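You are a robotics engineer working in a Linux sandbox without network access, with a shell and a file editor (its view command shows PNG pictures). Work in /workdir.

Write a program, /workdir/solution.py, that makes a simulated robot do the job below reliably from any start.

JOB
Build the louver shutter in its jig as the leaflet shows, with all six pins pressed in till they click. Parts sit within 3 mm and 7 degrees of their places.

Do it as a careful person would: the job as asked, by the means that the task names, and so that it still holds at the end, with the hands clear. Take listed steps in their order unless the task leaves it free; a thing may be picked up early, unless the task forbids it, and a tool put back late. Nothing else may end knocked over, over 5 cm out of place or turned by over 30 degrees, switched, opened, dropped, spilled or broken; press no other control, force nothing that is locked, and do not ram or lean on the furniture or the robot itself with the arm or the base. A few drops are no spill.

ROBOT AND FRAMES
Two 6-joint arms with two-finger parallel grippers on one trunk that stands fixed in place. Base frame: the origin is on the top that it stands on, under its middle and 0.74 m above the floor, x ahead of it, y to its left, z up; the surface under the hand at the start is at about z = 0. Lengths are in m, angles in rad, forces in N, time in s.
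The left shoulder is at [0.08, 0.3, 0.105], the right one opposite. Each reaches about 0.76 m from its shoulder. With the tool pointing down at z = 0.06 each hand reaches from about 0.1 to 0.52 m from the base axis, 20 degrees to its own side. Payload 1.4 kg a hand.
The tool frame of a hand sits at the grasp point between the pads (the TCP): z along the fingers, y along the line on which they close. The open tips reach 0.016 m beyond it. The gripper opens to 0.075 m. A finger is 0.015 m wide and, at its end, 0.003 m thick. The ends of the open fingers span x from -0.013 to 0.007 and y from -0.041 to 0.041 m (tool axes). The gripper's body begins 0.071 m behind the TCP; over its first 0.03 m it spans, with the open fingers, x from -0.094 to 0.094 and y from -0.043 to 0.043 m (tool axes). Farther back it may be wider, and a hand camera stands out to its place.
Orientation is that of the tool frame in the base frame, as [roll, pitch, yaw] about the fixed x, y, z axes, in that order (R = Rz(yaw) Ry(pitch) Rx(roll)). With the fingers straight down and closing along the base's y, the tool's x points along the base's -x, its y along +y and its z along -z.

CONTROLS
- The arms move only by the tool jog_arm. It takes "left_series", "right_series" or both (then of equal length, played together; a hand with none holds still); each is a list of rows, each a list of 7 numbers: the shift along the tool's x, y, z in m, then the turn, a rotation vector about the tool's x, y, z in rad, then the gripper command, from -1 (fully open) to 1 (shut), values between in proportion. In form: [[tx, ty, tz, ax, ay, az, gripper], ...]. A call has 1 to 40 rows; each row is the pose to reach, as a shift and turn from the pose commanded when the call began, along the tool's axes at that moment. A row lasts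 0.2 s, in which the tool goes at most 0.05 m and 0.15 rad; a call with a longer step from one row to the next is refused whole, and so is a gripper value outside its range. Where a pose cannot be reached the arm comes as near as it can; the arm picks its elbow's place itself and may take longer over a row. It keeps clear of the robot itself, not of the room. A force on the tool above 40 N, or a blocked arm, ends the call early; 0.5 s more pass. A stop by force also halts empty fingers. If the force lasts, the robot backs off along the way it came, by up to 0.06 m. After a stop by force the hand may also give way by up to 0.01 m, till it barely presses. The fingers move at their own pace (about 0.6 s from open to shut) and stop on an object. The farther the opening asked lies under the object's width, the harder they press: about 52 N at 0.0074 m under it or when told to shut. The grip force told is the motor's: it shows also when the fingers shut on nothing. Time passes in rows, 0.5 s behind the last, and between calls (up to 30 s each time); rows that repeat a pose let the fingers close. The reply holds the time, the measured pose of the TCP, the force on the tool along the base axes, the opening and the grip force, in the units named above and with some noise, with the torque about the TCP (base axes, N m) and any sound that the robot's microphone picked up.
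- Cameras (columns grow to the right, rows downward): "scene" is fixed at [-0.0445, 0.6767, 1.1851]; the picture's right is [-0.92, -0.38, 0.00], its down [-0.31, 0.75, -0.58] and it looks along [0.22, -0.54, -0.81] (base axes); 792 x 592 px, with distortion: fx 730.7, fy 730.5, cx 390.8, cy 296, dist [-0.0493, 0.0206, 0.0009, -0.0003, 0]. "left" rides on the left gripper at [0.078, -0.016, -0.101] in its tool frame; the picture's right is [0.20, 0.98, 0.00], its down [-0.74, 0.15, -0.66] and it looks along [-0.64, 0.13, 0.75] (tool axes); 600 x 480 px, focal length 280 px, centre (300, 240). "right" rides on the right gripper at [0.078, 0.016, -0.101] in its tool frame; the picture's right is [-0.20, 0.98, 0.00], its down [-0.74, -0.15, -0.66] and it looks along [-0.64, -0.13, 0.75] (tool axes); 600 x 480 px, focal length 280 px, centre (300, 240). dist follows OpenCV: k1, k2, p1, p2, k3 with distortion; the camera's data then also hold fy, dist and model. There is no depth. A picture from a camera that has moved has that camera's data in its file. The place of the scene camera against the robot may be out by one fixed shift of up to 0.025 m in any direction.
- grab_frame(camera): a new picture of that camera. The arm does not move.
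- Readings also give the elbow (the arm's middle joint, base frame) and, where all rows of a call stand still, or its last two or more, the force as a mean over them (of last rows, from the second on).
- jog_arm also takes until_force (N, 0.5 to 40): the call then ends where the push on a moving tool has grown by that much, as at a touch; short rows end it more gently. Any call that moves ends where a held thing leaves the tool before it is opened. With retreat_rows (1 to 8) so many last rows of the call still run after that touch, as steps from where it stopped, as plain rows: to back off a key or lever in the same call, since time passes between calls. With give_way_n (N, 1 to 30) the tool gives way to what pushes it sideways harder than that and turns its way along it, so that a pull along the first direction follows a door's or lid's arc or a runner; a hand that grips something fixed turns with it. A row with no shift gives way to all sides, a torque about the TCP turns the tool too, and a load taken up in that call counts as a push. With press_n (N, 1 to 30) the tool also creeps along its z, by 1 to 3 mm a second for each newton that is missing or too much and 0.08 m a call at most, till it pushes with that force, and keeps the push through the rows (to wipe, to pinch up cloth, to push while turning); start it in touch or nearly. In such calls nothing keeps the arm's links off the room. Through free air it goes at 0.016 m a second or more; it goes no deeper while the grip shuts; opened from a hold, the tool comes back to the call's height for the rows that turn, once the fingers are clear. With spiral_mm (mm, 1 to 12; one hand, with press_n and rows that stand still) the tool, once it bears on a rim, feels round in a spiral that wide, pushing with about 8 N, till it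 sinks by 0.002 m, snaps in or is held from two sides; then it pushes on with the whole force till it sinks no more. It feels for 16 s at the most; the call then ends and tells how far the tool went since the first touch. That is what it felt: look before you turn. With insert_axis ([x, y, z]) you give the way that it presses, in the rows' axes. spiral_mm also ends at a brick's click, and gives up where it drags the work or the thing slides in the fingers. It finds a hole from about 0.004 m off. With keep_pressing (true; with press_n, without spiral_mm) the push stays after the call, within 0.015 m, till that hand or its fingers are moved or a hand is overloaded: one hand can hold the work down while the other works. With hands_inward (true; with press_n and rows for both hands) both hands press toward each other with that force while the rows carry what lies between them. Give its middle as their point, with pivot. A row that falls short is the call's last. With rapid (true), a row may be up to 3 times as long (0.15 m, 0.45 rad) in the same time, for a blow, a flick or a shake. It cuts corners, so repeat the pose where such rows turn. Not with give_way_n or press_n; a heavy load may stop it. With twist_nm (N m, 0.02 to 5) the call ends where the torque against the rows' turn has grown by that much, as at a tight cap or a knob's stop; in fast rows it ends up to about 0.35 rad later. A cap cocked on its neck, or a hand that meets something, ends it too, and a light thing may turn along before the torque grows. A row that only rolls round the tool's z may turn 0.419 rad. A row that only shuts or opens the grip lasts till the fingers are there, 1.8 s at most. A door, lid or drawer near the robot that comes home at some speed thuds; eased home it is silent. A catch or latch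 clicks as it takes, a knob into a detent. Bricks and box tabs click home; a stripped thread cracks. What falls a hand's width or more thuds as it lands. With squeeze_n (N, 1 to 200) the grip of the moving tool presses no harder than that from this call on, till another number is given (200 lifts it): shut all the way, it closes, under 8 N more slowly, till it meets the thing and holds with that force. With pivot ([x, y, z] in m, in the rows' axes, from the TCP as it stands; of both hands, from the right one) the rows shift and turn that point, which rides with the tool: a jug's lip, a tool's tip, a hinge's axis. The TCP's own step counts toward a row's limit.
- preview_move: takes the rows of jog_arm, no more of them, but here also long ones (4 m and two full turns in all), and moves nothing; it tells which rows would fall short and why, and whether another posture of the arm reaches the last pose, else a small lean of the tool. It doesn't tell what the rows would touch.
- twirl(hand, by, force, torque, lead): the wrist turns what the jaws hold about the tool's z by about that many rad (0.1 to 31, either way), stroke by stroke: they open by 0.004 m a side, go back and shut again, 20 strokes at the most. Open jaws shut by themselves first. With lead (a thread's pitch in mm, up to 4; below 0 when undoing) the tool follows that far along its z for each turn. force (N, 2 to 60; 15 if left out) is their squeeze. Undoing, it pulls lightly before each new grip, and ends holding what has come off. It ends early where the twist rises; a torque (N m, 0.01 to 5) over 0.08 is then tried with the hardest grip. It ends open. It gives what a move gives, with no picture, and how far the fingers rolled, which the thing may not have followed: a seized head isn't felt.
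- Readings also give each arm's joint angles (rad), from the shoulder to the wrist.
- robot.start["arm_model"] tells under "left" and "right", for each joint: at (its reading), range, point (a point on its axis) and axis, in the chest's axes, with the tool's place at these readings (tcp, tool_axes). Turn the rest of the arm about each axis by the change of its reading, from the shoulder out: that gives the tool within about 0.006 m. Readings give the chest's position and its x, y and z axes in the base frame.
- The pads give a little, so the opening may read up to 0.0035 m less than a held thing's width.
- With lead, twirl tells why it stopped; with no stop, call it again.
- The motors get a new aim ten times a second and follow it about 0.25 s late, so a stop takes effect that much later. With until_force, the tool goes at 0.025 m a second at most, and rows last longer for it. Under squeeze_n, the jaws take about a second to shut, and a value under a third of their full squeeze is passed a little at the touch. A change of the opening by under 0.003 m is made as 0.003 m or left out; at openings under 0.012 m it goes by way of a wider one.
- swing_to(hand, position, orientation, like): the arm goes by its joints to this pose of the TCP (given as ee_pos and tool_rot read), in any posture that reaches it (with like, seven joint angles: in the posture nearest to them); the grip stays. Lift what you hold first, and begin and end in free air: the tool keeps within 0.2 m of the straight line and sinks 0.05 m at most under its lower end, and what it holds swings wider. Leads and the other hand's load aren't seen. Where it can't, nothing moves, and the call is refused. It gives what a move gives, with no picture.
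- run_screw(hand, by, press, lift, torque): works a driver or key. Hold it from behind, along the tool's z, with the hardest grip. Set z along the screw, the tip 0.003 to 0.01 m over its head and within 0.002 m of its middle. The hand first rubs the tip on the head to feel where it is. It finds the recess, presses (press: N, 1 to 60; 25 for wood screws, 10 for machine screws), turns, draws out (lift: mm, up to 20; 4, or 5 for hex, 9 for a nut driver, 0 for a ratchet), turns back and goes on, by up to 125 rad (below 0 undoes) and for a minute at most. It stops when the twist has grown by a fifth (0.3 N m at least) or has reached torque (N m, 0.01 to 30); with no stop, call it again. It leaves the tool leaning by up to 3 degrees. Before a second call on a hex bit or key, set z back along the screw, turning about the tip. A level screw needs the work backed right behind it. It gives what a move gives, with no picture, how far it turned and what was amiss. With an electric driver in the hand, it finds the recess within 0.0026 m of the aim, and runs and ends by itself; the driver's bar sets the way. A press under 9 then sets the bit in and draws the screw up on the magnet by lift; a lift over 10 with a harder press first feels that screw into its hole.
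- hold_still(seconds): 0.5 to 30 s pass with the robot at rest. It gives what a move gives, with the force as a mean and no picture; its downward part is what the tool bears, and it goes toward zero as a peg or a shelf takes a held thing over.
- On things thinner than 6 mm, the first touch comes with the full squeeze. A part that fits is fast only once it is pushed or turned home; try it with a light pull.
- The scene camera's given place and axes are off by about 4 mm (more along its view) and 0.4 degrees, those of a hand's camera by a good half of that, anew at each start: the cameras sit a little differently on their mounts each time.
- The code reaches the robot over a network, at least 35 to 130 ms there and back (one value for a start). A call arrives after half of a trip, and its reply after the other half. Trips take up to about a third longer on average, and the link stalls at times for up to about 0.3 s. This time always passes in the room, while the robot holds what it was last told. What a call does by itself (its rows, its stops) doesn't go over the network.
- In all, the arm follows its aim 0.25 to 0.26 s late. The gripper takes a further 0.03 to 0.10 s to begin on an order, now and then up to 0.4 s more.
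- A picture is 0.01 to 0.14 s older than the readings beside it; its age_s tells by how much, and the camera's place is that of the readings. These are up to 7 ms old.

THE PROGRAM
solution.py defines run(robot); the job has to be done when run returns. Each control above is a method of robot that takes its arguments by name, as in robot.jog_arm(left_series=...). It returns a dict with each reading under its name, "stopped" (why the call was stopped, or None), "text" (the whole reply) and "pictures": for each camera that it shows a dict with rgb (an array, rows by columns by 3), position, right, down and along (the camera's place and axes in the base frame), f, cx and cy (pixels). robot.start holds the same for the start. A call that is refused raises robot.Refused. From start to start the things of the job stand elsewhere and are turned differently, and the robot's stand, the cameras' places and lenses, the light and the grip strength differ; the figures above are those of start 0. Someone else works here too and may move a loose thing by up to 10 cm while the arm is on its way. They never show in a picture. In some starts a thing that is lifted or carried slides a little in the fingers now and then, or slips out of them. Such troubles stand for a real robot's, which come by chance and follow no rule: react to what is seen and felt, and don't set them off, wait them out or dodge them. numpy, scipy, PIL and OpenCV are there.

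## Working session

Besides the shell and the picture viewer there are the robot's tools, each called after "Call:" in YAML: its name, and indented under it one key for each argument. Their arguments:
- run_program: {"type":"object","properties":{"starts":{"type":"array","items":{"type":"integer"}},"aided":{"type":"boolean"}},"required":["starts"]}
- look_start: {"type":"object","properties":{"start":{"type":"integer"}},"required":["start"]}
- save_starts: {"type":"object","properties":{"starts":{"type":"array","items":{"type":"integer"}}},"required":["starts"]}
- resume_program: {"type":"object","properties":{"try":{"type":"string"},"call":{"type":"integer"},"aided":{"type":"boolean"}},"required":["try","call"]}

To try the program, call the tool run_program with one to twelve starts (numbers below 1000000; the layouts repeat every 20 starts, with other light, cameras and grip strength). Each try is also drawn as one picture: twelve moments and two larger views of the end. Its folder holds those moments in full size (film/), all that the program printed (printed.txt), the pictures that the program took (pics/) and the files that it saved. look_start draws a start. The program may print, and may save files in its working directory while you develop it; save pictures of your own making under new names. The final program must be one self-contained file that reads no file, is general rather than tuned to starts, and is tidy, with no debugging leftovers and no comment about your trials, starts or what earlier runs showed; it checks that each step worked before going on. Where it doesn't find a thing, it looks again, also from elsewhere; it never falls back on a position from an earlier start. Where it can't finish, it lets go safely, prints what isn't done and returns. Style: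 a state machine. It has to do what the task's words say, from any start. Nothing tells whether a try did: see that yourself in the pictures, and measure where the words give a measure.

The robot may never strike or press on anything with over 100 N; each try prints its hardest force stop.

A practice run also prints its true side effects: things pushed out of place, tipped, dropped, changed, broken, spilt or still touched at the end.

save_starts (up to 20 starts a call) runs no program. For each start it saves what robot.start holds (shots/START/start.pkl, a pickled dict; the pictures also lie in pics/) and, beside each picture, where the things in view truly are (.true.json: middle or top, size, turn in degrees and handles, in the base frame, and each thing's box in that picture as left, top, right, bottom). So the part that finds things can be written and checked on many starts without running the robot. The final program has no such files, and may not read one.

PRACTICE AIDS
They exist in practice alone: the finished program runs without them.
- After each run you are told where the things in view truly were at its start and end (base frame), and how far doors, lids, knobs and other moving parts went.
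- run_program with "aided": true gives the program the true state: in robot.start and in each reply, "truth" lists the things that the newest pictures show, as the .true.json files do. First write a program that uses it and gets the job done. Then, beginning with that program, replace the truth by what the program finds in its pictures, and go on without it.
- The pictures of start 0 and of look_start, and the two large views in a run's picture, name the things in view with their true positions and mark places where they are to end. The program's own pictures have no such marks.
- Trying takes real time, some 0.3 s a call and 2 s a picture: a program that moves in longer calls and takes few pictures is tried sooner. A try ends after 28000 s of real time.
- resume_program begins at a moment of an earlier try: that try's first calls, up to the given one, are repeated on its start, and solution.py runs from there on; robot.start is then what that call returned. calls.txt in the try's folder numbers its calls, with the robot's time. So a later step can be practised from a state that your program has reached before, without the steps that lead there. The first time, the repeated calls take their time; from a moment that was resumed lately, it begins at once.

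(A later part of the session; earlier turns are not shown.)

Call:
run_program:
  starts: [20,21,23,24,25,26,27,28,30,33,34,38]

```text
start 20: the program ran to its end; ended at 1637 s after 646 calls; force stops 0; side effects: none; picture: runs/023_start20/film.png
truly, at the start (base frame, m): louver slat middle [0.284, 0.195, 0.028], turned -90.0 degrees; louver slat middle [0.284, 0.235, 0.028], turned -90.0 degrees; louver slat middle [0.284, 0.275, 0.028], turned -90.0 degrees; louver slat middle [0.284, 0.315, 0.028], turned -90.0 degrees; louver slat middle [0.284, 0.355, 0.028], turned -90.0 degrees; louver slat middle [0.284, -0.305, 0.028], turned -90.0 degrees; louver slat middle [0.284, -0.345, 0.028], turned -90.0 degrees; louver slat middle [0.284, -0.385, 0.028], turned -90.0 degrees; louver slat middle [0.284, -0.425, 0.028], turned -90.0 degrees; louver slat middle [0.284, -0.465, 0.028], turned -90.0 degrees; middle rail middle [0.446, 0.265, 0.035], turned 0.0 degrees; cover strip middle [0.431, -0.055, 0.028], turned -90.0 degrees; cover strip middle [0.495, -0.055, 0.028], turned -90.0 degrees; strip pin middle [0.298, -0.28, 0.02], turned -4.0 degrees; strip pin middle [0.368, -0.274, 0.02], turned 157.0 degrees; strip pin middle [0.228, -0.536, 0.007], turned -112.0 degrees
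truly, at the end (base frame, m): louver slat middle [0.284, 0.082, 0.027], turned 90.0 degrees; louver slat middle [0.283, 0.058, 0.027], turned -90.0 degrees; louver slat middle [0.284, 0.033, 0.027], turned -90.0 degrees; louver slat middle [0.284, 0.009, 0.027], turned -90.0 degrees; louver slat middle [0.284, -0.016, 0.027], turned -90.0 degrees; louver slat middle [0.284, -0.088, 0.027], turned -90.0 degrees; louver slat middle [0.283, -0.113, 0.027], turned -90.0 degrees; louver slat middle [0.283, -0.137, 0.027], turned -90.0 degrees; louver slat middle [0.283, -0.162, 0.027], turned -90.0 degrees; louver slat middle [0.284, -0.186, 0.027], turned -90.0 degrees; middle rail middle [0.284, -0.055, 0.028], turned 90.0 degrees; cover strip middle [0.2, -0.054, 0.045], turned -90.0 degrees; cover strip middle [0.368, -0.054, 0.045], turned -90.0 degrees; strip pin middle [0.2, 0.116, 0.046], turned -139.0 degrees; strip pin middle [0.368, -0.225, 0.046], turned 178.0 degrees; strip pin middle [0.368, 0.115, 0.046], turned -49.0 degrees
trouble: the slat does not enter its grooves
trouble: the picture does not show both the frame and the strip in the hand
trouble: the picture does not show both the frame and the strip in the hand
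trouble: the picture does not show both the frame and the strip in the hand
trouble: the picture does not show both the frame and the strip in the hand
trouble: the picture does not show both the frame and the strip in the hand
trouble: the part has to be taken anew
the shutter is built

start 21: the program ran to its end; ended at 1540 s after 595 calls; force stops 0; side effects: none; picture: runs/023_start21/film.png
truly, at the start (base frame, m): louver slat middle [0.284, 0.295, 0.028], turned -90.0 degrees; louver slat middle [0.284, 0.335, 0.028], turned -90.0 degrees; louver slat middle [0.284, 0.375, 0.028], turned -90.0 degrees; louver slat middle [0.284, 0.415, 0.028], turned -90.0 degrees; louver slat middle [0.284, 0.455, 0.028], turned -90.0 degrees; louver slat middle [0.284, -0.205, 0.028], turned -90.0 degrees; louver slat middle [0.284, -0.245, 0.028], turned -90.0 degrees; louver slat middle [0.284, -0.285, 0.028], turned -90.0 degrees; louver slat middle [0.284, -0.325, 0.028], turned -90.0 degrees; louver slat middle [0.284, -0.365, 0.028], turned -90.0 degrees; middle rail middle [0.446, 0.365, 0.035], turned 0.0 degrees; cover strip middle [0.431, 0.045, 0.028], turned -90.0 degrees; cover strip middle [0.495, 0.045, 0.028], turned -90.0 degrees; strip pin middle [0.319, -0.436, 0.007], turned -118.0 degrees; strip pin middle [0.497, -0.185, 0.02], turned 172.0 degrees; strip pin middle [0.516, -0.378, 0.02], turned -124.0 degrees
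truly, at the end (base frame, m): louver slat middle [0.284, 0.182, 0.027], turned 90.0 degrees; louver slat middle [0.284, 0.158, 0.027], turned -90.0 degrees; louver slat middle [0.283, 0.133, 0.027], turned -90.0 degrees; louver slat middle [0.283, 0.109, 0.027], turned 90.0 degrees; louver slat middle [0.283, 0.084, 0.027], turned -90.0 degrees; louver slat middle [0.283, 0.012, 0.027], turned -90.0 degrees; louver slat middle [0.283, -0.013, 0.027], turned -90.0 degrees; louver slat middle [0.283, -0.037, 0.027], turned -90.0 degrees; louver slat middle [0.283, -0.062, 0.027], turned -90.0 degrees; louver slat middle [0.284, -0.086, 0.027], turned -90.0 degrees; middle rail middle [0.283, 0.045, 0.028], turned -90.0 degrees; cover strip middle [0.2, 0.045, 0.045], turned -90.0 degrees; cover strip middle [0.368, 0.046, 0.045], turned 90.0 degrees; strip pin middle [0.2, 0.215, 0.046], turned -72.0 degrees; strip pin middle [0.2, -0.125, 0.046], turned -117.0 degrees; strip pin middle [0.368, 0.215, 0.046], turned -88.0 degrees
trouble: no hand gets at a pin
trouble: no hand gets at a pin
trouble: no hand gets at a pin
trouble: a straight move is out of reach
trouble: the pin lies otherwise than planned for
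trouble: no hand gets at a pin
the shutter is built

start 23: the program ran to its end; ended at 1505 s after 597 calls; force stops 0; side effects: none; picture: runs/023_start23/film.png
truly, at the start (base frame, m): louver slat middle [0.284, 0.295, 0.028], turned -90.0 degrees; louver slat middle [0.284, 0.335, 0.028], turned -90.0 degrees; louver slat middle [0.284, 0.375, 0.028], turned -90.0 degrees; louver slat middle [0.284, 0.415, 0.028], turned -90.0 degrees; louver slat middle [0.284, 0.455, 0.028], turned -90.0 degrees; louver slat middle [0.284, -0.205, 0.028], turned -90.0 degrees; louver slat middle [0.284, -0.245, 0.028], turned -90.0 degrees; louver slat middle [0.284, -0.285, 0.028], turned -90.0 degrees; louver slat middle [0.284, -0.325, 0.028], turned -90.0 degrees; louver slat middle [0.284, -0.365, 0.028], turned -90.0 degrees; middle rail middle [0.446, 0.365, 0.035], turned 0.0 degrees; cover strip middle [0.431, 0.045, 0.028], turned -90.0 degrees; cover strip middle [0.495, 0.045, 0.028], turned -90.0 degrees; strip pin middle [0.195, -0.165, 0.02], turned 167.0 degrees; strip pin middle [0.518, -0.392, 0.02], turned 148.0 degrees; strip pin middle [0.509, -0.364, 0.02], turned -22.0 degrees
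truly, at the end (base frame, m): louver slat middle [0.283, 0.182, 0.027], turned 90.0 degrees; louver slat middle [0.283, 0.133, 0.027], turned -90.0 degrees; louver slat middle [0.284, 0.108, 0.027], turned 90.0 degrees; louver slat middle [0.284, 0.084, 0.027], turned 90.0 degrees; louver slat middle [0.285, 0.011, 0.027], turned -90.0 degrees; louver slat middle [0.285, -0.013, 0.027], turned -90.0 degrees; louver slat middle [0.285, -0.038, 0.027], turned -90.0 degrees; louver slat middle [0.285, -0.062, 0.027], turned -90.0 degrees; louver slat middle [0.285, -0.087, 0.027], turned -90.0 degrees; middle rail middle [0.284, 0.045, 0.028], turned -90.0 degrees; cover strip middle [0.201, 0.044, 0.045], turned -90.0 degrees; cover strip middle [0.368, 0.045, 0.045], turned -90.0 degrees; strip pin middle [0.368, 0.045, 0.046], turned 175.0 degrees; strip pin middle [0.201, -0.126, 0.046], turned -119.0 degrees; strip pin middle [0.368, 0.215, 0.047], turned 95.0 degrees; strip pin middle [0.369, -0.125, 0.047], turned -10.0 degrees
trouble: the slat does not enter its grooves
trouble: the picture does not show both the frame and the strip in the hand
trouble: the pin lies otherwise than planned for
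trouble: no hand gets at a pin
trouble: no hand gets at a pin
the shutter is built

start 24: the program ran to its end; ended at 1594 s after 624 calls; force stops 0; side effects: none; picture: runs/023_start24/film.png
truly, at the start (base frame, m): louver slat middle [0.284, 0.295, 0.028], turned -90.0 degrees; louver slat middle [0.284, 0.335, 0.028], turned -90.0 degrees; louver slat middle [0.284, 0.375, 0.028], turned -90.0 degrees; louver slat middle [0.284, 0.415, 0.028], turned -90.0 degrees; louver slat middle [0.284, 0.455, 0.028], turned -90.0 degrees; louver slat middle [0.284, -0.205, 0.028], turned -90.0 degrees; louver slat middle [0.284, -0.245, 0.028], turned -90.0 degrees; louver slat middle [0.284, -0.285, 0.028], turned -90.0 degrees; louver slat middle [0.284, -0.325, 0.028], turned -90.0 degrees; louver slat middle [0.284, -0.365, 0.028], turned -90.0 degrees; middle rail middle [0.446, 0.365, 0.035], turned 0.0 degrees; cover strip middle [0.431, 0.045, 0.028], turned -90.0 degrees; cover strip middle [0.495, 0.045, 0.028], turned -90.0 degrees; strip pin middle [0.228, -0.395, 0.02], turned 99.0 degrees; strip pin middle [0.448, -0.188, 0.019], turned 79.0 degrees; strip pin middle [0.519, -0.401, 0.02], turned 89.0 degrees
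truly, at the end (base frame, m): louver slat middle [0.284, 0.182, 0.027], turned 90.0 degrees; louver slat middle [0.283, 0.158, 0.027], turned -90.0 degrees; louver slat middle [0.283, 0.133, 0.027], turned -90.0 degrees; louver slat middle [0.284, 0.109, 0.027], turned -90.0 degrees; louver slat middle [0.284, 0.084, 0.027], turned 90.0 degrees; louver slat middle [0.283, 0.012, 0.027], turned -90.0 degrees; louver slat middle [0.283, -0.013, 0.027], turned -90.0 degrees; louver slat middle [0.283, -0.037, 0.027], turned -90.0 degrees; louver slat middle [0.283, -0.062, 0.027], turned -90.0 degrees; louver slat middle [0.283, -0.086, 0.027], turned -90.0 degrees; middle rail middle [0.285, 0.045, 0.028], turned -90.0 degrees; cover strip middle [0.199, 0.045, 0.045], turned -90.0 degrees; cover strip middle [0.369, 0.045, 0.045], turned -90.0 degrees; strip pin middle [0.2, 0.045, 0.046], turned 4.0 degrees; strip pin middle [0.368, -0.125, 0.046], turned -88.0 degrees; strip pin middle [0.2, -0.125, 0.046], turned -137.0 degrees
trouble: the pin lies otherwise than planned for
trouble: the pin lies otherwise than planned for
trouble: no hand gets at a pin
trouble: no hand gets at a pin
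trouble: no hand gets at a pin
trouble: the fingers do not have the pin as planned
trouble: the fingers do not have the pin as planned
the shutter is built

start 25: the program ran to its end; ended at 918 s after 393 calls; force stops 0; side effects: none; picture: runs/023_start25/film.png
truly, at the start (base frame, m): louver slat middle [0.284, 0.295, 0.028], turned -90.0 degrees; louver slat middle [0.284, 0.335, 0.028], turned -90.0 degrees; louver slat middle [0.284, 0.375, 0.028], turned -90.0 degrees; louver slat middle [0.284, 0.415, 0.028], turned -90.0 degrees; louver slat middle [0.284, 0.455, 0.028], turned -90.0 degrees; louver slat middle [0.284, -0.205, 0.028], turned -90.0 degrees; louver slat middle [0.284, -0.245, 0.028], turned -90.0 degrees; louver slat middle [0.284, -0.285, 0.028], turned -90.0 degrees; louver slat middle [0.284, -0.325, 0.028], turned -90.0 degrees; louver slat middle [0.284, -0.365, 0.028], turned -90.0 degrees; middle rail middle [0.446, 0.365, 0.035], turned 0.0 degrees; cover strip middle [0.431, 0.045, 0.028], turned -90.0 degrees; cover strip middle [0.495, 0.045, 0.028], turned -90.0 degrees; strip pin middle [0.388, -0.393, 0.02], turned 94.0 degrees; strip pin middle [0.311, -0.423, 0.007], turned -93.0 degrees; strip pin middle [0.504, -0.26, 0.019], turned -88.0 degrees
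truly, at the end (base frame, m): louver slat middle [0.283, 0.181, 0.027], turned 90.0 degrees; louver slat middle [0.283, 0.157, 0.027], turned -90.0 degrees; louver slat middle [0.283, 0.132, 0.027], turned -90.0 degrees; louver slat middle [0.283, 0.108, 0.027], turned -90.0 degrees; louver slat middle [0.284, 0.083, 0.027], turned -90.0 degrees; louver slat middle [0.283, 0.011, 0.027], turned -90.0 degrees; louver slat middle [0.284, -0.014, 0.027], turned -90.0 degrees; louver slat middle [0.283, -0.038, 0.027], turned -90.0 degrees; louver slat middle [0.284, -0.063, 0.027], turned -90.0 degrees; louver slat middle [0.283, -0.087, 0.027], turned -90.0 degrees; middle rail middle [0.283, 0.044, 0.028], turned -90.0 degrees; cover strip middle [0.2, 0.043, 0.045], turned -90.0 degrees; cover strip middle [0.179, 0.558, 0.01], turned 68.0 degrees; strip pin middle [0.388, -0.393, 0.02], turned 94.0 degrees; strip pin middle [0.311, -0.423, 0.007], turned -93.0 degrees; strip pin middle [0.504, -0.26, 0.019], turned -88.0 degrees
trouble: the picture does not show both the frame and the strip in the hand
trouble: the picture does not show both the frame and the strip in the hand
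trouble: the picture does not show both the frame and the strip in the hand
trouble: the picture does not show both the frame and the strip in the hand
trouble: the picture does not show both the frame and the strip in the hand
trouble: the arm falls short
trouble: the part has to be taken anew
trouble: the picture does not show both the frame and the strip in the hand
trouble: the picture does not show both the frame and the strip in the hand
trouble: the picture does not show both the frame and the strip in the hand
trouble: the picture does not show both the frame and the strip in the hand
giving up: the picture does not show both the frame and the strip in the hand
not done: strip 2, pin 1, pin 2, pin 3, pin 4, pin 5, pin 6

start 26: the program ran to its end; ended at 1087 s after 442 calls; force stops 0; side effects: none; picture: runs/023_start26/film.png
truly, at the start (base frame, m): louver slat middle [0.284, 0.345, 0.028], turned -90.0 degrees; louver slat middle [0.284, 0.385, 0.028], turned -90.0 degrees; louver slat middle [0.284, 0.425, 0.028], turned -90.0 degrees; louver slat middle [0.284, 0.465, 0.028], turned -90.0 degrees; louver slat middle [0.284, 0.505, 0.028], turned -90.0 degrees; louver slat middle [0.284, -0.155, 0.028], turned -90.0 degrees; louver slat middle [0.284, -0.195, 0.028], turned -90.0 degrees; louver slat middle [0.284, -0.235, 0.028], turned -90.0 degrees; louver slat middle [0.284, -0.275, 0.028], turned -90.0 degrees; louver slat middle [0.284, -0.315, 0.028], turned -90.0 degrees; middle rail middle [0.446, 0.415, 0.035], turned 0.0 degrees; cover strip middle [0.431, 0.095, 0.028], turned -90.0 degrees; cover strip middle [0.495, 0.095, 0.028], turned -90.0 degrees; strip pin middle [0.421, -0.395, 0.007], turned 153.0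 degrees; strip pin middle [0.511, -0.316, 0.019], turned 173.0 degrees; strip pin middle [0.358, -0.349, 0.019], turned 154.0 degrees
truly, at the end (base frame, m): louver slat middle [0.283, 0.232, 0.027], turned 90.0 degrees; louver slat middle [0.283, 0.208, 0.027], turned -90.0 degrees; louver slat middle [0.284, 0.183, 0.027], turned -90.0 degrees; louver slat middle [0.283, 0.159, 0.027], turned -90.0 degrees; louver slat middle [0.284, 0.134, 0.027], turned 90.0 degrees; louver slat middle [0.283, 0.062, 0.027], turned -90.0 degrees; louver slat middle [0.283, 0.037, 0.027], turned -90.0 degrees; louver slat middle [0.284, 0.013, 0.027], turned -90.0 degrees; louver slat middle [0.283, -0.012, 0.027], turned -90.0 degrees; louver slat middle [0.284, -0.036, 0.027], turned -90.0 degrees; middle rail middle [0.283, 0.095, 0.028], turned -90.0 degrees; cover strip middle [0.2, 0.099, 0.045], turned 90.0 degrees; cover strip middle [0.28, 0.486, 0.029], turned 44.0 degrees; strip pin middle [0.421, -0.395, 0.007], turned 153.0 degrees; strip pin middle [0.511, -0.316, 0.019], turned 173.0 degrees; strip pin middle [0.358, -0.348, 0.019], turned 154.0 degrees
trouble: the slat does not enter its grooves
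trouble: the picture does not show both the frame and the strip in the hand
trouble: the picture does not show both the frame and the strip in the hand
trouble: the picture does not show both the frame and the strip in the hand
trouble: the picture does not show both the frame and the strip in the hand
trouble: the picture does not show both the frame and the strip in the hand
trouble: the part has to be taken anew
trouble: the picture does not show both the frame and the strip in the hand
trouble: the picture does not show both the frame and the strip in the hand
trouble: the picture does not show both the frame and the strip in the hand
trouble: the picture does not show both the frame and the strip in the hand
trouble: the picture does not show both the frame and the strip in the hand
giving up: the picture does not show both the frame and the strip in the hand
not done: strip 2, pin 1, pin 2, pin 3, pin 4, pin 5, pin 6

start 27: the program ran to its end; ended at 1237 s after 530 calls; force stops 0; side effects: none; picture: runs/023_start27/film.png
truly, at the start (base frame, m): louver slat middle [0.284, 0.245, 0.028], turned -90.0 degrees; louver slat middle [0.284, 0.285, 0.028], turned -90.0 degrees; louver slat middle [0.284, 0.325, 0.028], turned -90.0 degrees; louver slat middle [0.284, 0.365, 0.028], turned -90.0 degrees; louver slat middle [0.284, 0.405, 0.028], turned -90.0 degrees; louver slat middle [0.284, -0.255, 0.028], turned -90.0 degrees; louver slat middle [0.284, -0.295, 0.028], turned -90.0 degrees; louver slat middle [0.284, -0.335, 0.028], turned -90.0 degrees; louver slat middle [0.284, -0.375, 0.028], turned -90.0 degrees; louver slat middle [0.284, -0.415, 0.028], turned -90.0 degrees; middle rail middle [0.446, 0.315, 0.035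], turned 0.0 degrees; cover strip middle [0.431, -0.005, 0.028], turned -90.0 degrees; cover strip middle [0.495, -0.005, 0.028], turned -90.0 degrees; strip pin middle [0.395, -0.242, 0.02], turned -91.0 degrees; strip pin middle [0.538, -0.323, 0.008], turned -118.0 degrees; strip pin middle [0.45, -0.447, 0.02], turned 16.0 degrees
truly, at the end (base frame, m): louver slat middle [0.284, 0.132, 0.027], turned -90.0 degrees; louver slat middle [0.284, 0.108, 0.027], turned 90.0 degrees; louver slat middle [0.284, 0.083, 0.027], turned 90.0 degrees; louver slat middle [0.284, 0.059, 0.027], turned 90.0 degrees; louver slat middle [0.284, 0.034, 0.027], turned -90.0 degrees; louver slat middle [0.284, -0.038, 0.027], turned -90.0 degrees; louver slat middle [0.283, -0.063, 0.027], turned -90.0 degrees; louver slat middle [0.283, -0.087, 0.027], turned -90.0 degrees; louver slat middle [0.283, -0.112, 0.027], turned -90.0 degrees; louver slat middle [0.283, -0.136, 0.027], turned -90.0 degrees; middle rail middle [0.283, -0.005, 0.028], turned -90.0 degrees; cover strip middle [0.198, -0.015, 0.045], turned -90.0 degrees; cover strip middle [0.369, -0.005, 0.045], turned -90.0 degrees; strip pin middle [0.393, -0.242, 0.02], turned 180.0 degrees; strip pin middle [0.538, -0.323, 0.008], turned -118.0 degrees; strip pin middle [0.273, -0.382, 0.02], turned 36.0 degrees
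trouble: the picture does not show both the frame and the strip in the hand
trouble: the picture does not show both the frame and the strip in the hand
trouble: the picture does not show both the frame and the strip in the hand
trouble: the picture does not show both the frame and the strip in the hand
trouble: the picture does not show both the frame and the strip in the hand
trouble: the part has to be taken anew
trouble: a pin is not where it was
trouble: the pin does not go in
trouble: the pin does not go in
trouble: the pin does not go in
trouble: the pin does not go in
trouble: the part has to be taken anew
trouble: the pin does not go in
trouble: the pin does not go in
trouble: the pin does not go in
trouble: the pin does not go in
trouble: the part has to be taken anew
giving up: the part has to be taken anew
not done: pin 1, pin 2, pin 3, pin 4, pin 5, pin 6

start 28: the program ran to its end; ended at 1484 s after 570 calls; force stops 0; side effects: none; picture: runs/023_start28/film.png
truly, at the start (base frame, m): louver slat middle [0.284, 0.195, 0.028], turned -90.0 degrees; louver slat middle [0.284, 0.235, 0.028], turned -90.0 degrees; louver slat middle [0.284, 0.275, 0.028], turned -90.0 degrees; louver slat middle [0.284, 0.315, 0.028], turned -90.0 degrees; louver slat middle [0.284, 0.355, 0.028], turned -90.0 degrees; louver slat middle [0.284, -0.305, 0.028], turned -90.0 degrees; louver slat middle [0.284, -0.345, 0.028], turned -90.0 degrees; louver slat middle [0.284, -0.385, 0.028], turned -90.0 degrees; louver slat middle [0.284, -0.425, 0.028], turned -90.0 degrees; louver slat middle [0.284, -0.465, 0.028], turned -90.0 degrees; middle rail middle [0.446, 0.265, 0.035], turned 0.0 degrees; cover strip middle [0.431, -0.055,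 0.028], turned -90.0 degrees; cover strip middle [0.495, -0.055, 0.028], turned -90.0 degrees; strip pin middle [0.408, -0.519, 0.007], turned -93.0 degrees; strip pin middle [0.401, -0.466, 0.02], turned -17.0 degrees; strip pin middle [0.436, -0.266, 0.02], turned 26.0 degrees
truly, at the end (base frame, m): louver slat middle [0.284, 0.033, 0.027], turned 90.0 degrees; louver slat middle [0.284, 0.009, 0.027], turned 90.0 degrees; louver slat middle [0.285, -0.016, 0.027], turned -90.0 degrees; louver slat middle [0.283, -0.088, 0.027], turned -90.0 degrees; louver slat middle [0.283, -0.113, 0.027], turned -90.0 degrees; louver slat middle [0.283, -0.137, 0.027], turned -90.0 degrees; louver slat middle [0.283, -0.162, 0.027], turned -90.0 degrees; louver slat middle [0.283, -0.186, 0.027], turned -90.0 degrees; middle rail middle [0.283, -0.055, 0.028], turned 90.0 degrees; cover strip middle [0.199, -0.054, 0.045], turned -90.0 degrees; cover strip middle [0.367, -0.055, 0.045], turned -90.0 degrees; strip pin middle [0.368, 0.115, 0.046], turned -79.0 degrees; strip pin middle [0.2, -0.054, 0.046], turned -60.0 degrees; strip pin middle [0.199, -0.224, 0.047], turned 32.0 degrees; strip pin middle [0.368, -0.225, 0.047], turned 178.0 degrees; strip pin middle [0.368, -0.055, 0.046], turned -127.0 degrees
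the shutter is built

start 30: the program ran to its end; ended at 1621 s after 617 calls; force stops 0; side effects: none; picture: runs/023_start30/film.png
truly, at the start (base frame, m): louver slat middle [0.284, 0.295, 0.028], turned -90.0 degrees; louver slat middle [0.284, 0.335, 0.028], turned -90.0 degrees; louver slat middle [0.284, 0.375, 0.028], turned -90.0 degrees; louver slat middle [0.284, 0.415, 0.028], turned -90.0 degrees; louver slat middle [0.284, 0.455, 0.028], turned -90.0 degrees; louver slat middle [0.284, -0.205, 0.028], turned -90.0 degrees; louver slat middle [0.284, -0.245, 0.028], turned -90.0 degrees; louver slat middle [0.284, -0.285, 0.028], turned -90.0 degrees; louver slat middle [0.284, -0.325, 0.028], turned -90.0 degrees; louver slat middle [0.284, -0.365, 0.028], turned -90.0 degrees; middle rail middle [0.446, 0.365, 0.035], turned 0.0 degrees; cover strip middle [0.431, 0.045, 0.028], turned -90.0 degrees; cover strip middle [0.495, 0.045, 0.028], turned -90.0 degrees; strip pin middle [0.395, -0.369, 0.02], turned -166.0 degrees; strip pin middle [0.285, -0.411, 0.007], turned 111.0 degrees; strip pin middle [0.207, -0.172, 0.02], turned -118.0 degrees
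truly, at the end (base frame, m): louver slat middle [0.283, 0.182, 0.027], turned 90.0 degrees; louver slat middle [0.283, 0.158, 0.027], turned -90.0 degrees; louver slat middle [0.283, 0.133, 0.027], turned 90.0 degrees; louver slat middle [0.283, 0.109, 0.027], turned -90.0 degrees; louver slat middle [0.284, 0.084, 0.027], turned 90.0 degrees; louver slat middle [0.284, 0.012, 0.027], turned -90.0 degrees; louver slat middle [0.283, -0.013, 0.027], turned -90.0 degrees; louver slat middle [0.284, -0.037, 0.027], turned -90.0 degrees; louver slat middle [0.284, -0.062, 0.027], turned -90.0 degrees; louver slat middle [0.284, -0.086, 0.027], turned -90.0 degrees; middle rail middle [0.283, 0.045, 0.028], turned -90.0 degrees; cover strip middle [0.2, 0.044, 0.045], turned -90.0 degrees; cover strip middle [0.367, 0.046, 0.045], turned -90.0 degrees; strip pin middle [0.285, -0.411, 0.007], turned 111.0 degrees; strip pin middle [0.2, 0.045, 0.047], turned -150.0 degrees; strip pin middle [0.2, -0.125, 0.047], turned 36.0 degrees
trouble: a slat is not where it was
trouble: the picture does not show both the frame and the strip in the hand
trouble: the picture does not show both the frame and the strip in the hand
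trouble: the pin lies otherwise than planned for
trouble: the pin lies otherwise than planned for
trouble: the pin lies otherwise than planned for
trouble: no hand gets at a pin
trouble: no hand gets at a pin
trouble: no hand gets at a pin
trouble: the pin lies otherwise than planned for
trouble: no hand gets at a pin
trouble: no hand gets at a pin
trouble: no hand gets at a pin
trouble: no hand gets at a pin
trouble: the arm was stopped
trouble: no hand gets at a pin
trouble: no hand gets at a pin
giving up: no hand gets at a pin
not done: pin 6

start 33: the program ran to its end; ended at 967 s after 402 calls; force stops 0; side effects: none; picture: runs/023_start33/film.png
truly, at the start (base frame, m): louver slat middle [0.284, 0.295, 0.028], turned -90.0 degrees; louver slat middle [0.284, 0.335, 0.028], turned -90.0 degrees; louver slat middle [0.284, 0.375, 0.028], turned -90.0 degrees; louver slat middle [0.284, 0.415, 0.028], turned -90.0 degrees; louver slat middle [0.284, 0.455, 0.028], turned -90.0 degrees; louver slat middle [0.284, -0.205, 0.028], turned -90.0 degrees; louver slat middle [0.284, -0.245, 0.028], turned -90.0 degrees; louver slat middle [0.284, -0.285, 0.028], turned -90.0 degrees; louver slat middle [0.284, -0.325, 0.028], turned -90.0 degrees; louver slat middle [0.284, -0.365, 0.028], turned -90.0 degrees; middle rail middle [0.446, 0.365, 0.035], turned 0.0 degrees; cover strip middle [0.431, 0.045, 0.028], turned -90.0 degrees; cover strip middle [0.495, 0.045, 0.028], turned -90.0 degrees; strip pin middle [0.191, -0.17, 0.019], turned -171.0 degrees; strip pin middle [0.261, -0.398, 0.019], turned -167.0 degrees; strip pin middle [0.394, -0.356, 0.02], turned -177.0 degrees
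truly, at the end (base frame, m): louver slat middle [0.283, 0.182, 0.027], turned 90.0 degrees; louver slat middle [0.284, 0.158, 0.027], turned -90.0 degrees; louver slat middle [0.283, 0.133, 0.027], turned -90.0 degrees; louver slat middle [0.283, 0.109, 0.027], turned 90.0 degrees; louver slat middle [0.284, 0.084, 0.027], turned 90.0 degrees; louver slat middle [0.283, 0.012, 0.027], turned -90.0 degrees; louver slat middle [0.283, -0.013, 0.027], turned -90.0 degrees; louver slat middle [0.283, -0.037, 0.027], turned -90.0 degrees; louver slat middle [0.283, -0.062, 0.027], turned -90.0 degrees; louver slat middle [0.284, -0.086, 0.027], turned -90.0 degrees; middle rail middle [0.283, 0.045, 0.028], turned -90.0 degrees; cover strip middle [0.2, 0.049, 0.045], turned -90.0 degrees; cover strip middle [0.127, -0.184, 0.004], turned -90.0 degrees; strip pin middle [0.19, -0.17, 0.019], turned -171.0 degrees; strip pin middle [0.261, -0.398, 0.019], turned -167.0 degrees; strip pin middle [0.394, -0.356, 0.02], turned -177.0 degrees
trouble: the picture does not show both the frame and the strip in the hand
trouble: the picture does not show both the frame and the strip in the hand
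trouble: the picture does not show both the frame and the strip in the hand
trouble: the picture does not show both the frame and the strip in the hand
trouble: the picture does not show both the frame and the strip in the hand
trouble: the part has to be taken anew
trouble: the picture does not show both the frame and the strip in the hand
trouble: the picture does not show both the frame and the strip in the hand
trouble: the picture does not show both the frame and the strip in the hand
trouble: the picture does not show both the frame and the strip in the hand
trouble: the picture does not show both the frame and the strip in the hand
giving up: the picture does not show both the frame and the strip in the hand
not done: strip 2, pin 1, pin 2, pin 3, pin 4, pin 5, pin 6

start 34: the program ran to its end; ended at 1980 s after 766 calls; force stops 0; side effects: none; picture: runs/023_start34/film.png
truly, at the start (base frame, m): louver slat middle [0.284, 0.295, 0.028], turned -90.0 degrees; louver slat middle [0.284, 0.335, 0.028], turned -90.0 degrees; louver slat middle [0.284, 0.375, 0.028], turned -90.0 degrees; louver slat middle [0.284, 0.415, 0.028], turned -90.0 degrees; louver slat middle [0.284, 0.455, 0.028], turned -90.0 degrees; louver slat middle [0.284, -0.205, 0.028], turned -90.0 degrees; louver slat middle [0.284, -0.245, 0.028], turned -90.0 degrees; louver slat middle [0.284, -0.285, 0.028], turned -90.0 degrees; louver slat middle [0.284, -0.325, 0.028], turned -90.0 degrees; louver slat middle [0.284, -0.365, 0.028], turned -90.0 degrees; middle rail middle [0.446, 0.365, 0.035], turned 0.0 degrees; cover strip middle [0.431, 0.045, 0.028], turned -90.0 degrees; cover strip middle [0.495, 0.045, 0.028], turned -90.0 degrees; strip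 pin middle [0.55, -0.389, 0.013], turned -20.0 degrees; strip pin middle [0.214, -0.418, 0.013], turned 88.0 degrees; strip pin middle [0.504, -0.22, 0.02], turned 152.0 degrees
truly, at the end (base frame, m): louver slat middle [0.283, 0.182, 0.027], turned 90.0 degrees; louver slat middle [0.284, 0.158, 0.027], turned -90.0 degrees; louver slat middle [0.284, 0.133, 0.027], turned -90.0 degrees; louver slat middle [0.283, 0.109, 0.027], turned -90.0 degrees; louver slat middle [0.284, 0.084, 0.027], turned 90.0 degrees; louver slat middle [0.283, 0.012, 0.027], turned -90.0 degrees; louver slat middle [0.284, -0.013, 0.027], turned -90.0 degrees; louver slat middle [0.283, -0.037, 0.027], turned -90.0 degrees; louver slat middle [0.283, -0.062, 0.027], turned 90.0 degrees; louver slat middle [0.284, -0.086, 0.027], turned -90.0 degrees; middle rail middle [0.283, 0.045, 0.028], turned -90.0 degrees; cover strip middle [0.2, 0.045, 0.045], turned -90.0 degrees; cover strip middle [0.368, 0.046, 0.045], turned 90.0 degrees; strip pin middle [0.368, 0.215, 0.047], turned -99.0 degrees; strip pin middle [0.368, -0.125, 0.046], turned 39.0 degrees; strip pin middle [0.368, 0.046, 0.046], turned -3.0 degrees
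trouble: a slat is not where it was
trouble: the slat 4 is not in its seat
trouble: a slat is not where it was
trouble: the slat 9 is not in its seat
trouble: a pin is not where it was
trouble: a straight move is out of reach
trouble: the right camera does not show the pin in the other hand
trouble: the right camera does not show the pin in the other hand
trouble: the right camera does not show the pin in the other hand
trouble: the right camera does not show the pin in the other hand
trouble: the part has to be taken anew
trouble: the pin lies otherwise than planned for
trouble: the pin lies otherwise than planned for
trouble: the pin lies otherwise than planned for
trouble: the pin lies otherwise than planned for
trouble: the pin lies otherwise than planned for
trouble: no hand gets at a pin
the shutter is built

start 38: the program ran to its end; ended at 1538 s after 618 calls; force stops 0; side effects: none; picture: runs/023_start38/film.png
truly, at the start (base frame, m): louver slat middle [0.284, 0.295, 0.028], turned -90.0 degrees; louver slat middle [0.284, 0.335, 0.028], turned -90.0 degrees; louver slat middle [0.284, 0.375, 0.028], turned -90.0 degrees; louver slat middle [0.284, 0.415, 0.028], turned -90.0 degrees; louver slat middle [0.284, 0.455, 0.028], turned -90.0 degrees; louver slat middle [0.284, -0.205, 0.028], turned -90.0 degrees; louver slat middle [0.284, -0.245, 0.028], turned -90.0 degrees; louver slat middle [0.284, -0.285, 0.028], turned -90.0 degrees; louver slat middle [0.284, -0.325, 0.028], turned -90.0 degrees; louver slat middle [0.284, -0.365, 0.028], turned -90.0 degrees; middle rail middle [0.446, 0.365, 0.035], turned 0.0 degrees; cover strip middle [0.431, 0.045, 0.028], turned -90.0 degrees; cover strip middle [0.495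, 0.045, 0.028], turned -90.0 degrees; strip pin middle [0.518, -0.296, 0.02], turned -74.0 degrees; strip pin middle [0.541, -0.244, 0.013], turned -124.0 degrees; strip pin middle [0.527, -0.402, 0.02], turned -40.0 degrees
truly, at the end (base frame, m): louver slat middle [0.283, 0.182, 0.027], turned 90.0 degrees; louver slat middle [0.283, 0.158, 0.027], turned -90.0 degrees; louver slat middle [0.283, 0.133, 0.027], turned 90.0 degrees; louver slat middle [0.283, 0.109, 0.027], turned -90.0 degrees; louver slat middle [0.284, 0.084, 0.027], turned 90.0 degrees; louver slat middle [0.283, 0.012, 0.027], turned -90.0 degrees; louver slat middle [0.283, -0.013, 0.027], turned -90.0 degrees; louver slat middle [0.283, -0.037, 0.027], turned -90.0 degrees; louver slat middle [0.283, -0.062, 0.027], turned -90.0 degrees; louver slat middle [0.283, -0.086, 0.027], turned -90.0 degrees; middle rail middle [0.283, 0.045, 0.028], turned -90.0 degrees; cover strip middle [0.199, 0.044, 0.045], turned -90.0 degrees; cover strip middle [0.368, 0.044, 0.045], turned -90.0 degrees; strip pin middle [0.199, 0.045, 0.047], turned -134.0 degrees; strip pin middle [0.541, -0.244, 0.013], turned -124.0 degrees; strip pin middle [0.367, 0.215, 0.046], turned -121.0 degrees
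trouble: the picture does not show both the frame and the strip in the hand
trouble: the pin lies otherwise than planned for
trouble: the pin lies otherwise than planned for
trouble: the pin lies otherwise than planned for
trouble: the pin lies otherwise than planned for
trouble: the pin lies otherwise than planned for
trouble: the pin lies otherwise than planned for
trouble: a straight move is out of reach
trouble: the pin lies otherwise than planned for
trouble: the pin lies otherwise than planned for
trouble: the pin lies otherwise than planned for
trouble: the pin lies otherwise than planned for
trouble: the pin lies otherwise than planned for
trouble: the pin lies otherwise than planned for
giving up: the pin lies otherwise than planned for
not done: pin 6
```

```bash
cd /workdir/tmp; grep -n "FIT t.*strip" ../runs/023_start25/log.txt | head -3; awk '/FETCH.*strip 1/{f=1} f' ../runs/023_start25/log.txt | head -75 | cut -c1-150
```

```text
363:307 FIT t=778 cpu=36 strip 1 
388:324 FIT t=812 cpu=38 strip 2 
393:329 FIT t=818 cpu=38 strip 2 
297 FETCH t=753 cpu=35 strip 1 
297   plan left sides 0.48 [147.0 0.0 27.4] [-0.00 -0.30 -0.96]
300    l sight<pick_up<pick_up<fetch< orient ok 245 0.91 [0.4 1.2 0.3 -0.0 -0.0 0.2]
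300       strip at [146.7 0.5 27.3] ok 121 0.95 112 / 122 0.95 112 [-0.3 0.5 -0.1 -0.0 0.0 -0.0]
301    l settle<pick_up<pick_up<fetch miss [-0.5 1.3 -0.9 0.3 0.1 0.3] F [0.0 -0.8 -1.7] 0.0459
302    l settle<pick_up<pick_up<fetch miss [0.6 -0.5 0.4 -0.0 -0.1 -0.1] F [-0.3 0.1 -0.7] 0.0459
303    l sight<pick_up<pick_up<fetch< orient ok 206 0.93 [-0.1 0.0 0.3 -0.0 -0.0 -0.0]
303       strip at [147.0 0.7 27.2] ok 124 0.96 115 / 126 0.98 114 [0.3 0.2 -0.1 -0.0 0.0 0.0]
304    l pick_up<pick_up<fetch miss [-1.0 0.0 0.6 -0.1 0.0 -0.1] F [1.8 -1.8 1.3] 0.0459
307    l pick_up<pick_up<fetch orient ok 253 0.88 [0.0 0.8 -0.5 0.1 0.1 0.0]
307       strip held ok 93 0.98 90 / 93 0.98 90 [-0.2 -0.0 -0.0 -0.0 -0.1 -0.2]
307 ROUTE t=778 cpu=36 strip 1 
307 FIT t=778 cpu=36 strip 1 
309    l check<approach<strip<fit<fit orient ok 108 0.99 [-0.1 0.1 -0.2 0.0 0.0 0.0]
309       strip held ok 92 0.97 89 / 92 0.97 89 [-0.0 -0.0 -0.1 -0.0 0.0 -0.0]
310    l settle<approach<strip<fit<fi miss [-0.8 0.4 -0.4 0.2 0.1 -0.2] F [-0.4 1.8 -1.9] 0.0311
311    l check<approach<strip<fit<fit orient ok 101 0.97 [0.1 -0.0 0.1 -0.0 -0.0 -0.0]
311       strip held ok 94 0.99 91 / 94 0.99 91 [0.0 0.0 -0.0 -0.0 0.0 -0.0]
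312    l push<strip<fit<fit miss [-0.5 -0.1 0.8 0.0 0.2 0.1] F [-1.7 3.5 2.3] 0.0311
314 CHECK t=794 cpu=37 strip 1 
315    l check orient ok 112 0.98 [-0.6 -0.0 -0.3 0.1 0.0 -0.1]
315       strip at [-83.4 -0.8 44.7] ok 125 0.98 115 / 125 0.98 117 [0.3 -0.1 0.5 -0.1 -0.3 -0.1]
315 JUDGE t=794 cpu=37 strip 1 
315   OFF strip 1 [-0.1 -0.3 0.5 -0.3 0.1 -0.1] [0.6 0.8]
315 CHOOSE t=794 cpu=37 strip 1 
315 FETCH t=794 cpu=37 strip 2 
315   plan left sides 1.00 [211.0 0.0 27.4] [-0.00 -0.48 -0.88]
317    l sight<pick_up<pick_up<fetch< orient ok 261 0.73 [-1.4 -1.7 -1.0 0.0 0.2 -0.2]
317       strip at [210.1 0.9 26.2] ok 118 1.00 116 / 118 1.00 114 [-0.9 0.9 -1.2 -0.0 0.5 -0.0]
318    l settle<pick_up<pick_up<fetch miss [1.0 -0.9 1.0 -0.1 -0.2 0.1] F [0.6 -0.5 1.5] 0.0462
319    l settle<pick_up<pick_up<fetch miss [-0.1 0.1 -0.7 -0.1 -0.1 -0.2] F [-2.7 1.0 -1.4] 0.0462
320    l sight<pick_up<pick_up<fetch< orient ok 247 0.78 [-0.4 -0.4 -0.7 0.0 0.1 -0.0]
320       strip at [210.3 0.4 26.3] ok 114 0.99 113 / 115 1.00 114 [0.2 -0.5 0.1 -0.0 0.0 -0.0]
321    l pick_up<pick_up<fetch miss [0.7 -0.7 2.0 -0.1 -0.3 -0.0] F [-0.9 0.1 -0.2] 0.0462
324    l pick_up<pick_up<fetch orient ok 258 0.89 [0.6 0.9 0.2 0.0 -0.0 0.1]
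324       strip held ok 82 0.92 75 / 83 0.93 74 [-0.1 0.0 0.1 -0.0 0.0 -0.1]
324 ROUTE t=812 cpu=38 strip 2 
324 FIT t=812 cpu=38 strip 2 
326    l check<approach<strip<fit<fit orient FAILED 27 0.96 [0.0 0.0 0.0 0.0 0.0 0.0]
326    l check<approach<strip<fit<fit orient FAILED 27 0.96 [0.0 0.0 0.0 0.0 0.0 0.0]
327 RECOVER t=816 cpu=38 strip 2 the picture does not show both the frame and the strip in the hand
329 ROUTE t=818 cpu=38 strip 2 
329 FIT t=818 cpu=38 strip 2 
331    l check<approach<strip<fit<fit orient FAILED 26 0.93 [0.0 0.0 0.0 0.0 0.0 0.0]
331    l check<approach<strip<fit<fit orient FAILED 27 0.96 [0.0 0.0 0.0 0.0 0.0 0.0]
332 RECOVER t=820 cpu=38 strip 2 the picture does not show both the frame and the strip in the hand
334 ROUTE t=822 cpu=38 strip 2 
334 FIT t=822 cpu=38 strip 2 
336    l check<approach<strip<fit<fit orient FAILED 28 0.93 [0.0 0.0 0.0 0.0 0.0 0.0]
336    l check<approach<strip<fit<fit orient FAILED 27 0.93 [0.0 0.0 0.0 0.0 0.0 0.0]
337 RECOVER t=824 cpu=38 strip 2 the picture does not show both the frame and the strip in the hand
339 ROUTE t=826 cpu=38 strip 2 
339 FIT t=826 cpu=38 strip 2 
341    l check<approach<strip<fit<fit orient FAILED 27 0.93 [0.0 0.0 0.0 0.0 0.0 0.0]
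341    l check<approach<strip<fit<fit orient FAILED 27 0.96 [0.0 0.0 0.0 0.0 0.0 0.0]
342 RECOVER t=828 cpu=38 strip 2 the picture does not show both the frame and the strip in the hand
344 ROUTE t=830 cpu=38 strip 2 
344 FIT t=830 cpu=38 strip 2 
346    l check<approach<strip<fit<fit orient FAILED 28 0.93 [0.0 0.0 0.0 0.0 0.0 0.0]
346    l check<approach<strip<fit<fit orient FAILED 28 0.93 [0.0 0.0 0.0 0.0 0.0 0.0]
347 RECOVER t=832 cpu=38 strip 2 the picture does not show both the frame and the strip in the hand
349 ROUTE t=834 cpu=38 strip 2 
349 PUT_DOWN t=834 cpu=38 strip 2 
350    TEXT ['left hand out of reach, approached as far as the arm can: row 20 (row 20: the arm would meet the other arm; short by 0.006 m and 0.017 r
351 RECOVER t=841 cpu=40 strip 2 the arm falls short
353 ROUTE t=843 cpu=40 strip 2 
353 PUT_DOWN t=843 cpu=40 strip 2 
355    l put_down<put_down orient ok 195 0.86 [0.3 -0.6 0.3 0.0 -0.0 -0.2]
356    l put_down<put_down miss [-2.1 -2.3 -0.9 -0.4 0.3 -0.2] F [-2.8 -1.3 0.8] 0.0308
358 RECOVER t=861 cpu=42 strip 2 the part has to be taken anew
360 CHOOSE t=863 cpu=42 strip 2 
360 FETCH t=863 cpu=43 strip 2 
360   plan left sides 0.28 [4.4 381.6 28.1] [0.17 0.09 -0.98]
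362    l sight<pick_up<pick_up<fetch< orient ok 210 0.90 [-0.1 -0.2 0.2 0.0 0.0 -0.1]
362       strip at [4.3 382.2 28.1] ok 131 1.00 129 / 132 1.00 130 [-0.1 0.7 -0.0 0.2 -0.5 0.6]
```

```bash
cd /workdir/runs; for s in 20 21 23 24 25 26 27 28 30 33 34 38; do echo "== $s"; awk '/FETCH.*strip 1/{f=1} /CHOOSE.*pin/{f=0} /SEARCH/{f=0} f' 023_start$s/log.txt | grep "orient\|strip held\|OFF\|FIT " | grep -v "sight\|pick_up" | awk '{ if ($2=="FIT") printf "\n%s FIT%s: ",$1,$6; else if ($4=="orient") printf "%s(%s %s %s) ",$2,substr($5,1,2),$6,$7; else if ($2=="OFF") printf "OFF %s %s",$(NF-1),$NF; else printf "[%s %s] ",substr($4,1,2),$5}' | cut -c1-200 | head -6; echo; done
```

```text
== 20
[ok 71] 
323 FIT1: r(ok 105 0.91) [ok 79] r(ok 85 0.97) [ok 90] r(ok 106 0.95) OFF [0.3 1.4][ok 69] 
339 FIT2: r(FA 25 0.96) r(FA 26 0.93) 
344 FIT2: r(FA 26 0.93) r(FA 27 0.96) 
349 FIT2: r(FA 26 0.93) r(FA 26 0.93) 
354 FIT2: r(FA 28 1.00) r(FA 27 0.96) 

== 21
[ok 95] 
308 FIT1: l(ok 104 0.97) [ok 94] l(ok 103 0.98) [ok 94] l(ok 114 0.98) OFF [0.4 0.7][ok 74] l(ok 145 0.99) [ok 67] r(ok 202 0.85) 
337 FIT2: r(ok 35 0.83) [ok 80] r(ok 34 1.00) [ok 94] r(FA 21 0.91) r(FA 21 0.91) OFF [1.9 1.9]

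== 23
[ok 93] 
318 FIT1: l(ok 107 0.98) [ok 92] l(ok 93 0.97) [ok 92] l(ok 103 0.97) OFF [0.3 0.8][ok 81] 
337 FIT2: l(FA 29 0.97) l(FA 29 0.97) 
342 FIT2: l(ok 31 1.00) [ok 83] l(ok 36 0.92) [ok 84] l(ok 32 1.00) OFF [0.6 0.9]

== 24
[ok 73] 
308 FIT1: l(ok 112 0.98) [ok 81] l(ok 104 0.97) [ok 89] l(ok 116 0.97) OFF [0.5 0.2][ok 58] 
327 FIT2: l(ok 31 0.97) [ok 71] l(ok 40 0.95) [ok 81] l(ok 32 0.94) OFF [1.0 0.7]

== 25
[ok 93] 
307 FIT1: l(ok 108 0.99) [ok 92] l(ok 101 0.97) [ok 94] l(ok 112 0.98) OFF [0.6 0.8][ok 82] 
324 FIT2: l(FA 27 0.96) l(FA 27 0.96) 
329 FIT2: l(FA 26 0.93) l(FA 27 0.96) 
334 FIT2: l(FA 28 0.93) l(FA 27 0.93) 
339 FIT2: l(FA 27 0.93) l(FA 27 0.96) 

== 26
[ok 73] l(ok 342 0.90) [ok 67] r(ok 230 0.85) 
342 FIT1: r(ok 124 0.91) [ok 83] r(ok 91 0.94) [ok 89] r(ok 105 0.97) OFF [1.1 1.1][ok 92] 
363 FIT2: l(FA 21 1.00) l(FA 21 1.00) 
368 FIT2: l(ok 34 0.97) [ok 89] l(FA 28 0.97) l(FA 28 0.97) 
375 FIT2: l(FA 29 1.00) l(ok 30 1.00) [ok 95] l(FA 28 0.97) l(FA 28 0.97) 
383 FIT2: l(ok 30 0.97) [ok 90] l(FA 28 0.97) l(FA 28 0.97) 

== 27
[ok 74] 
320 FIT1: r(ok 111 0.92) [ok 83] r(ok 110 0.96) [ok 80] r(ok 120 0.95) OFF [2.6 3.6]r(ok 157 0.95) r(ok 156 0.98) OFF [2.7 0.8][ok 68] 
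345 FIT2: r(FA 26 0.93) r(FA 25 0.89) 
350 FIT2: r(FA 26 0.93) r(FA 26 0.96) 
355 FIT2: r(FA 25 0.89) r(FA 25 0.89) 
360 FIT2: r(FA 26 0.93) r(FA 26 0.90) 

== 28
[ok 73] 
317 FIT1: r(ok 108 0.93) [ok 84] r(ok 94 0.96) [ok 85] r(ok 111 0.93) OFF [1.3 0.8][ok 58] 
335 FIT2: r(ok 30 1.00) [ok 73] r(ok 40 0.98) [ok 80] r(FA 28 0.93) r(FA 28 0.93) OFF [1.5 1.2]

== 30
[ok 54] 
331 FIT1: l(ok 97 0.98) [ok 70] l(ok 88 0.98) [ok 72] l(ok 101 0.98) OFF [0.7 1.1][ok 64] 
349 FIT2: l(FA 26 1.00) l(FA 26 1.00) 
354 FIT2: l(FA 26 1.00) l(FA 26 1.00) 
359 FIT2: l(ok 37 0.95) [ok 78] l(ok 33 0.94) [ok 89] l(FA 24 0.92) l(FA 24 0.92) OFF [1.2 1.5]

== 33
[ok 71] 
301 FIT1: r(ok 112 0.95) [ok 76] r(ok 104 0.96) [ok 83] r(ok 113 0.93) OFF [1.1 1.5][ok 83] 
321 FIT2: l(FA 27 0.96) l(FA 27 0.96) 
326 FIT2: l(FA 28 1.00) l(FA 28 1.00) 
331 FIT2: l(FA 28 1.00) l(FA 27 0.96) 
336 FIT2: l(FA 27 0.96) l(FA 27 0.96) 

== 34
[ok 90] 
364 FIT1: l(ok 105 0.99) [ok 87] l(ok 87 0.97) [ok 91] l(ok 97 0.99) OFF [0.5 0.5][ok 76] l(ok 174 0.92) [ok 73] r(ok 192 0.90) 
394 FIT2: r(ok 34 0.89) [ok 84] r(ok 34 0.92) [ok 87] r(FA 24 0.96) r(FA 19 0.83) OFF [0.6 1.8]

== 38
[ok 56] 
316 FIT1: l(ok 123 0.98) [ok 64] l(ok 87 0.99) [ok 76] l(ok 105 1.00) OFF [1.3 0.7][ok 58] 
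335 FIT2: l(FA 29 0.97) l(FA 29 0.97) 
340 FIT2: l(ok 42 0.98) [ok 80] l(ok 36 0.92) [ok 85] l(FA 27 0.90) l(FA 28 0.93) OFF [1.5 1.1]
```

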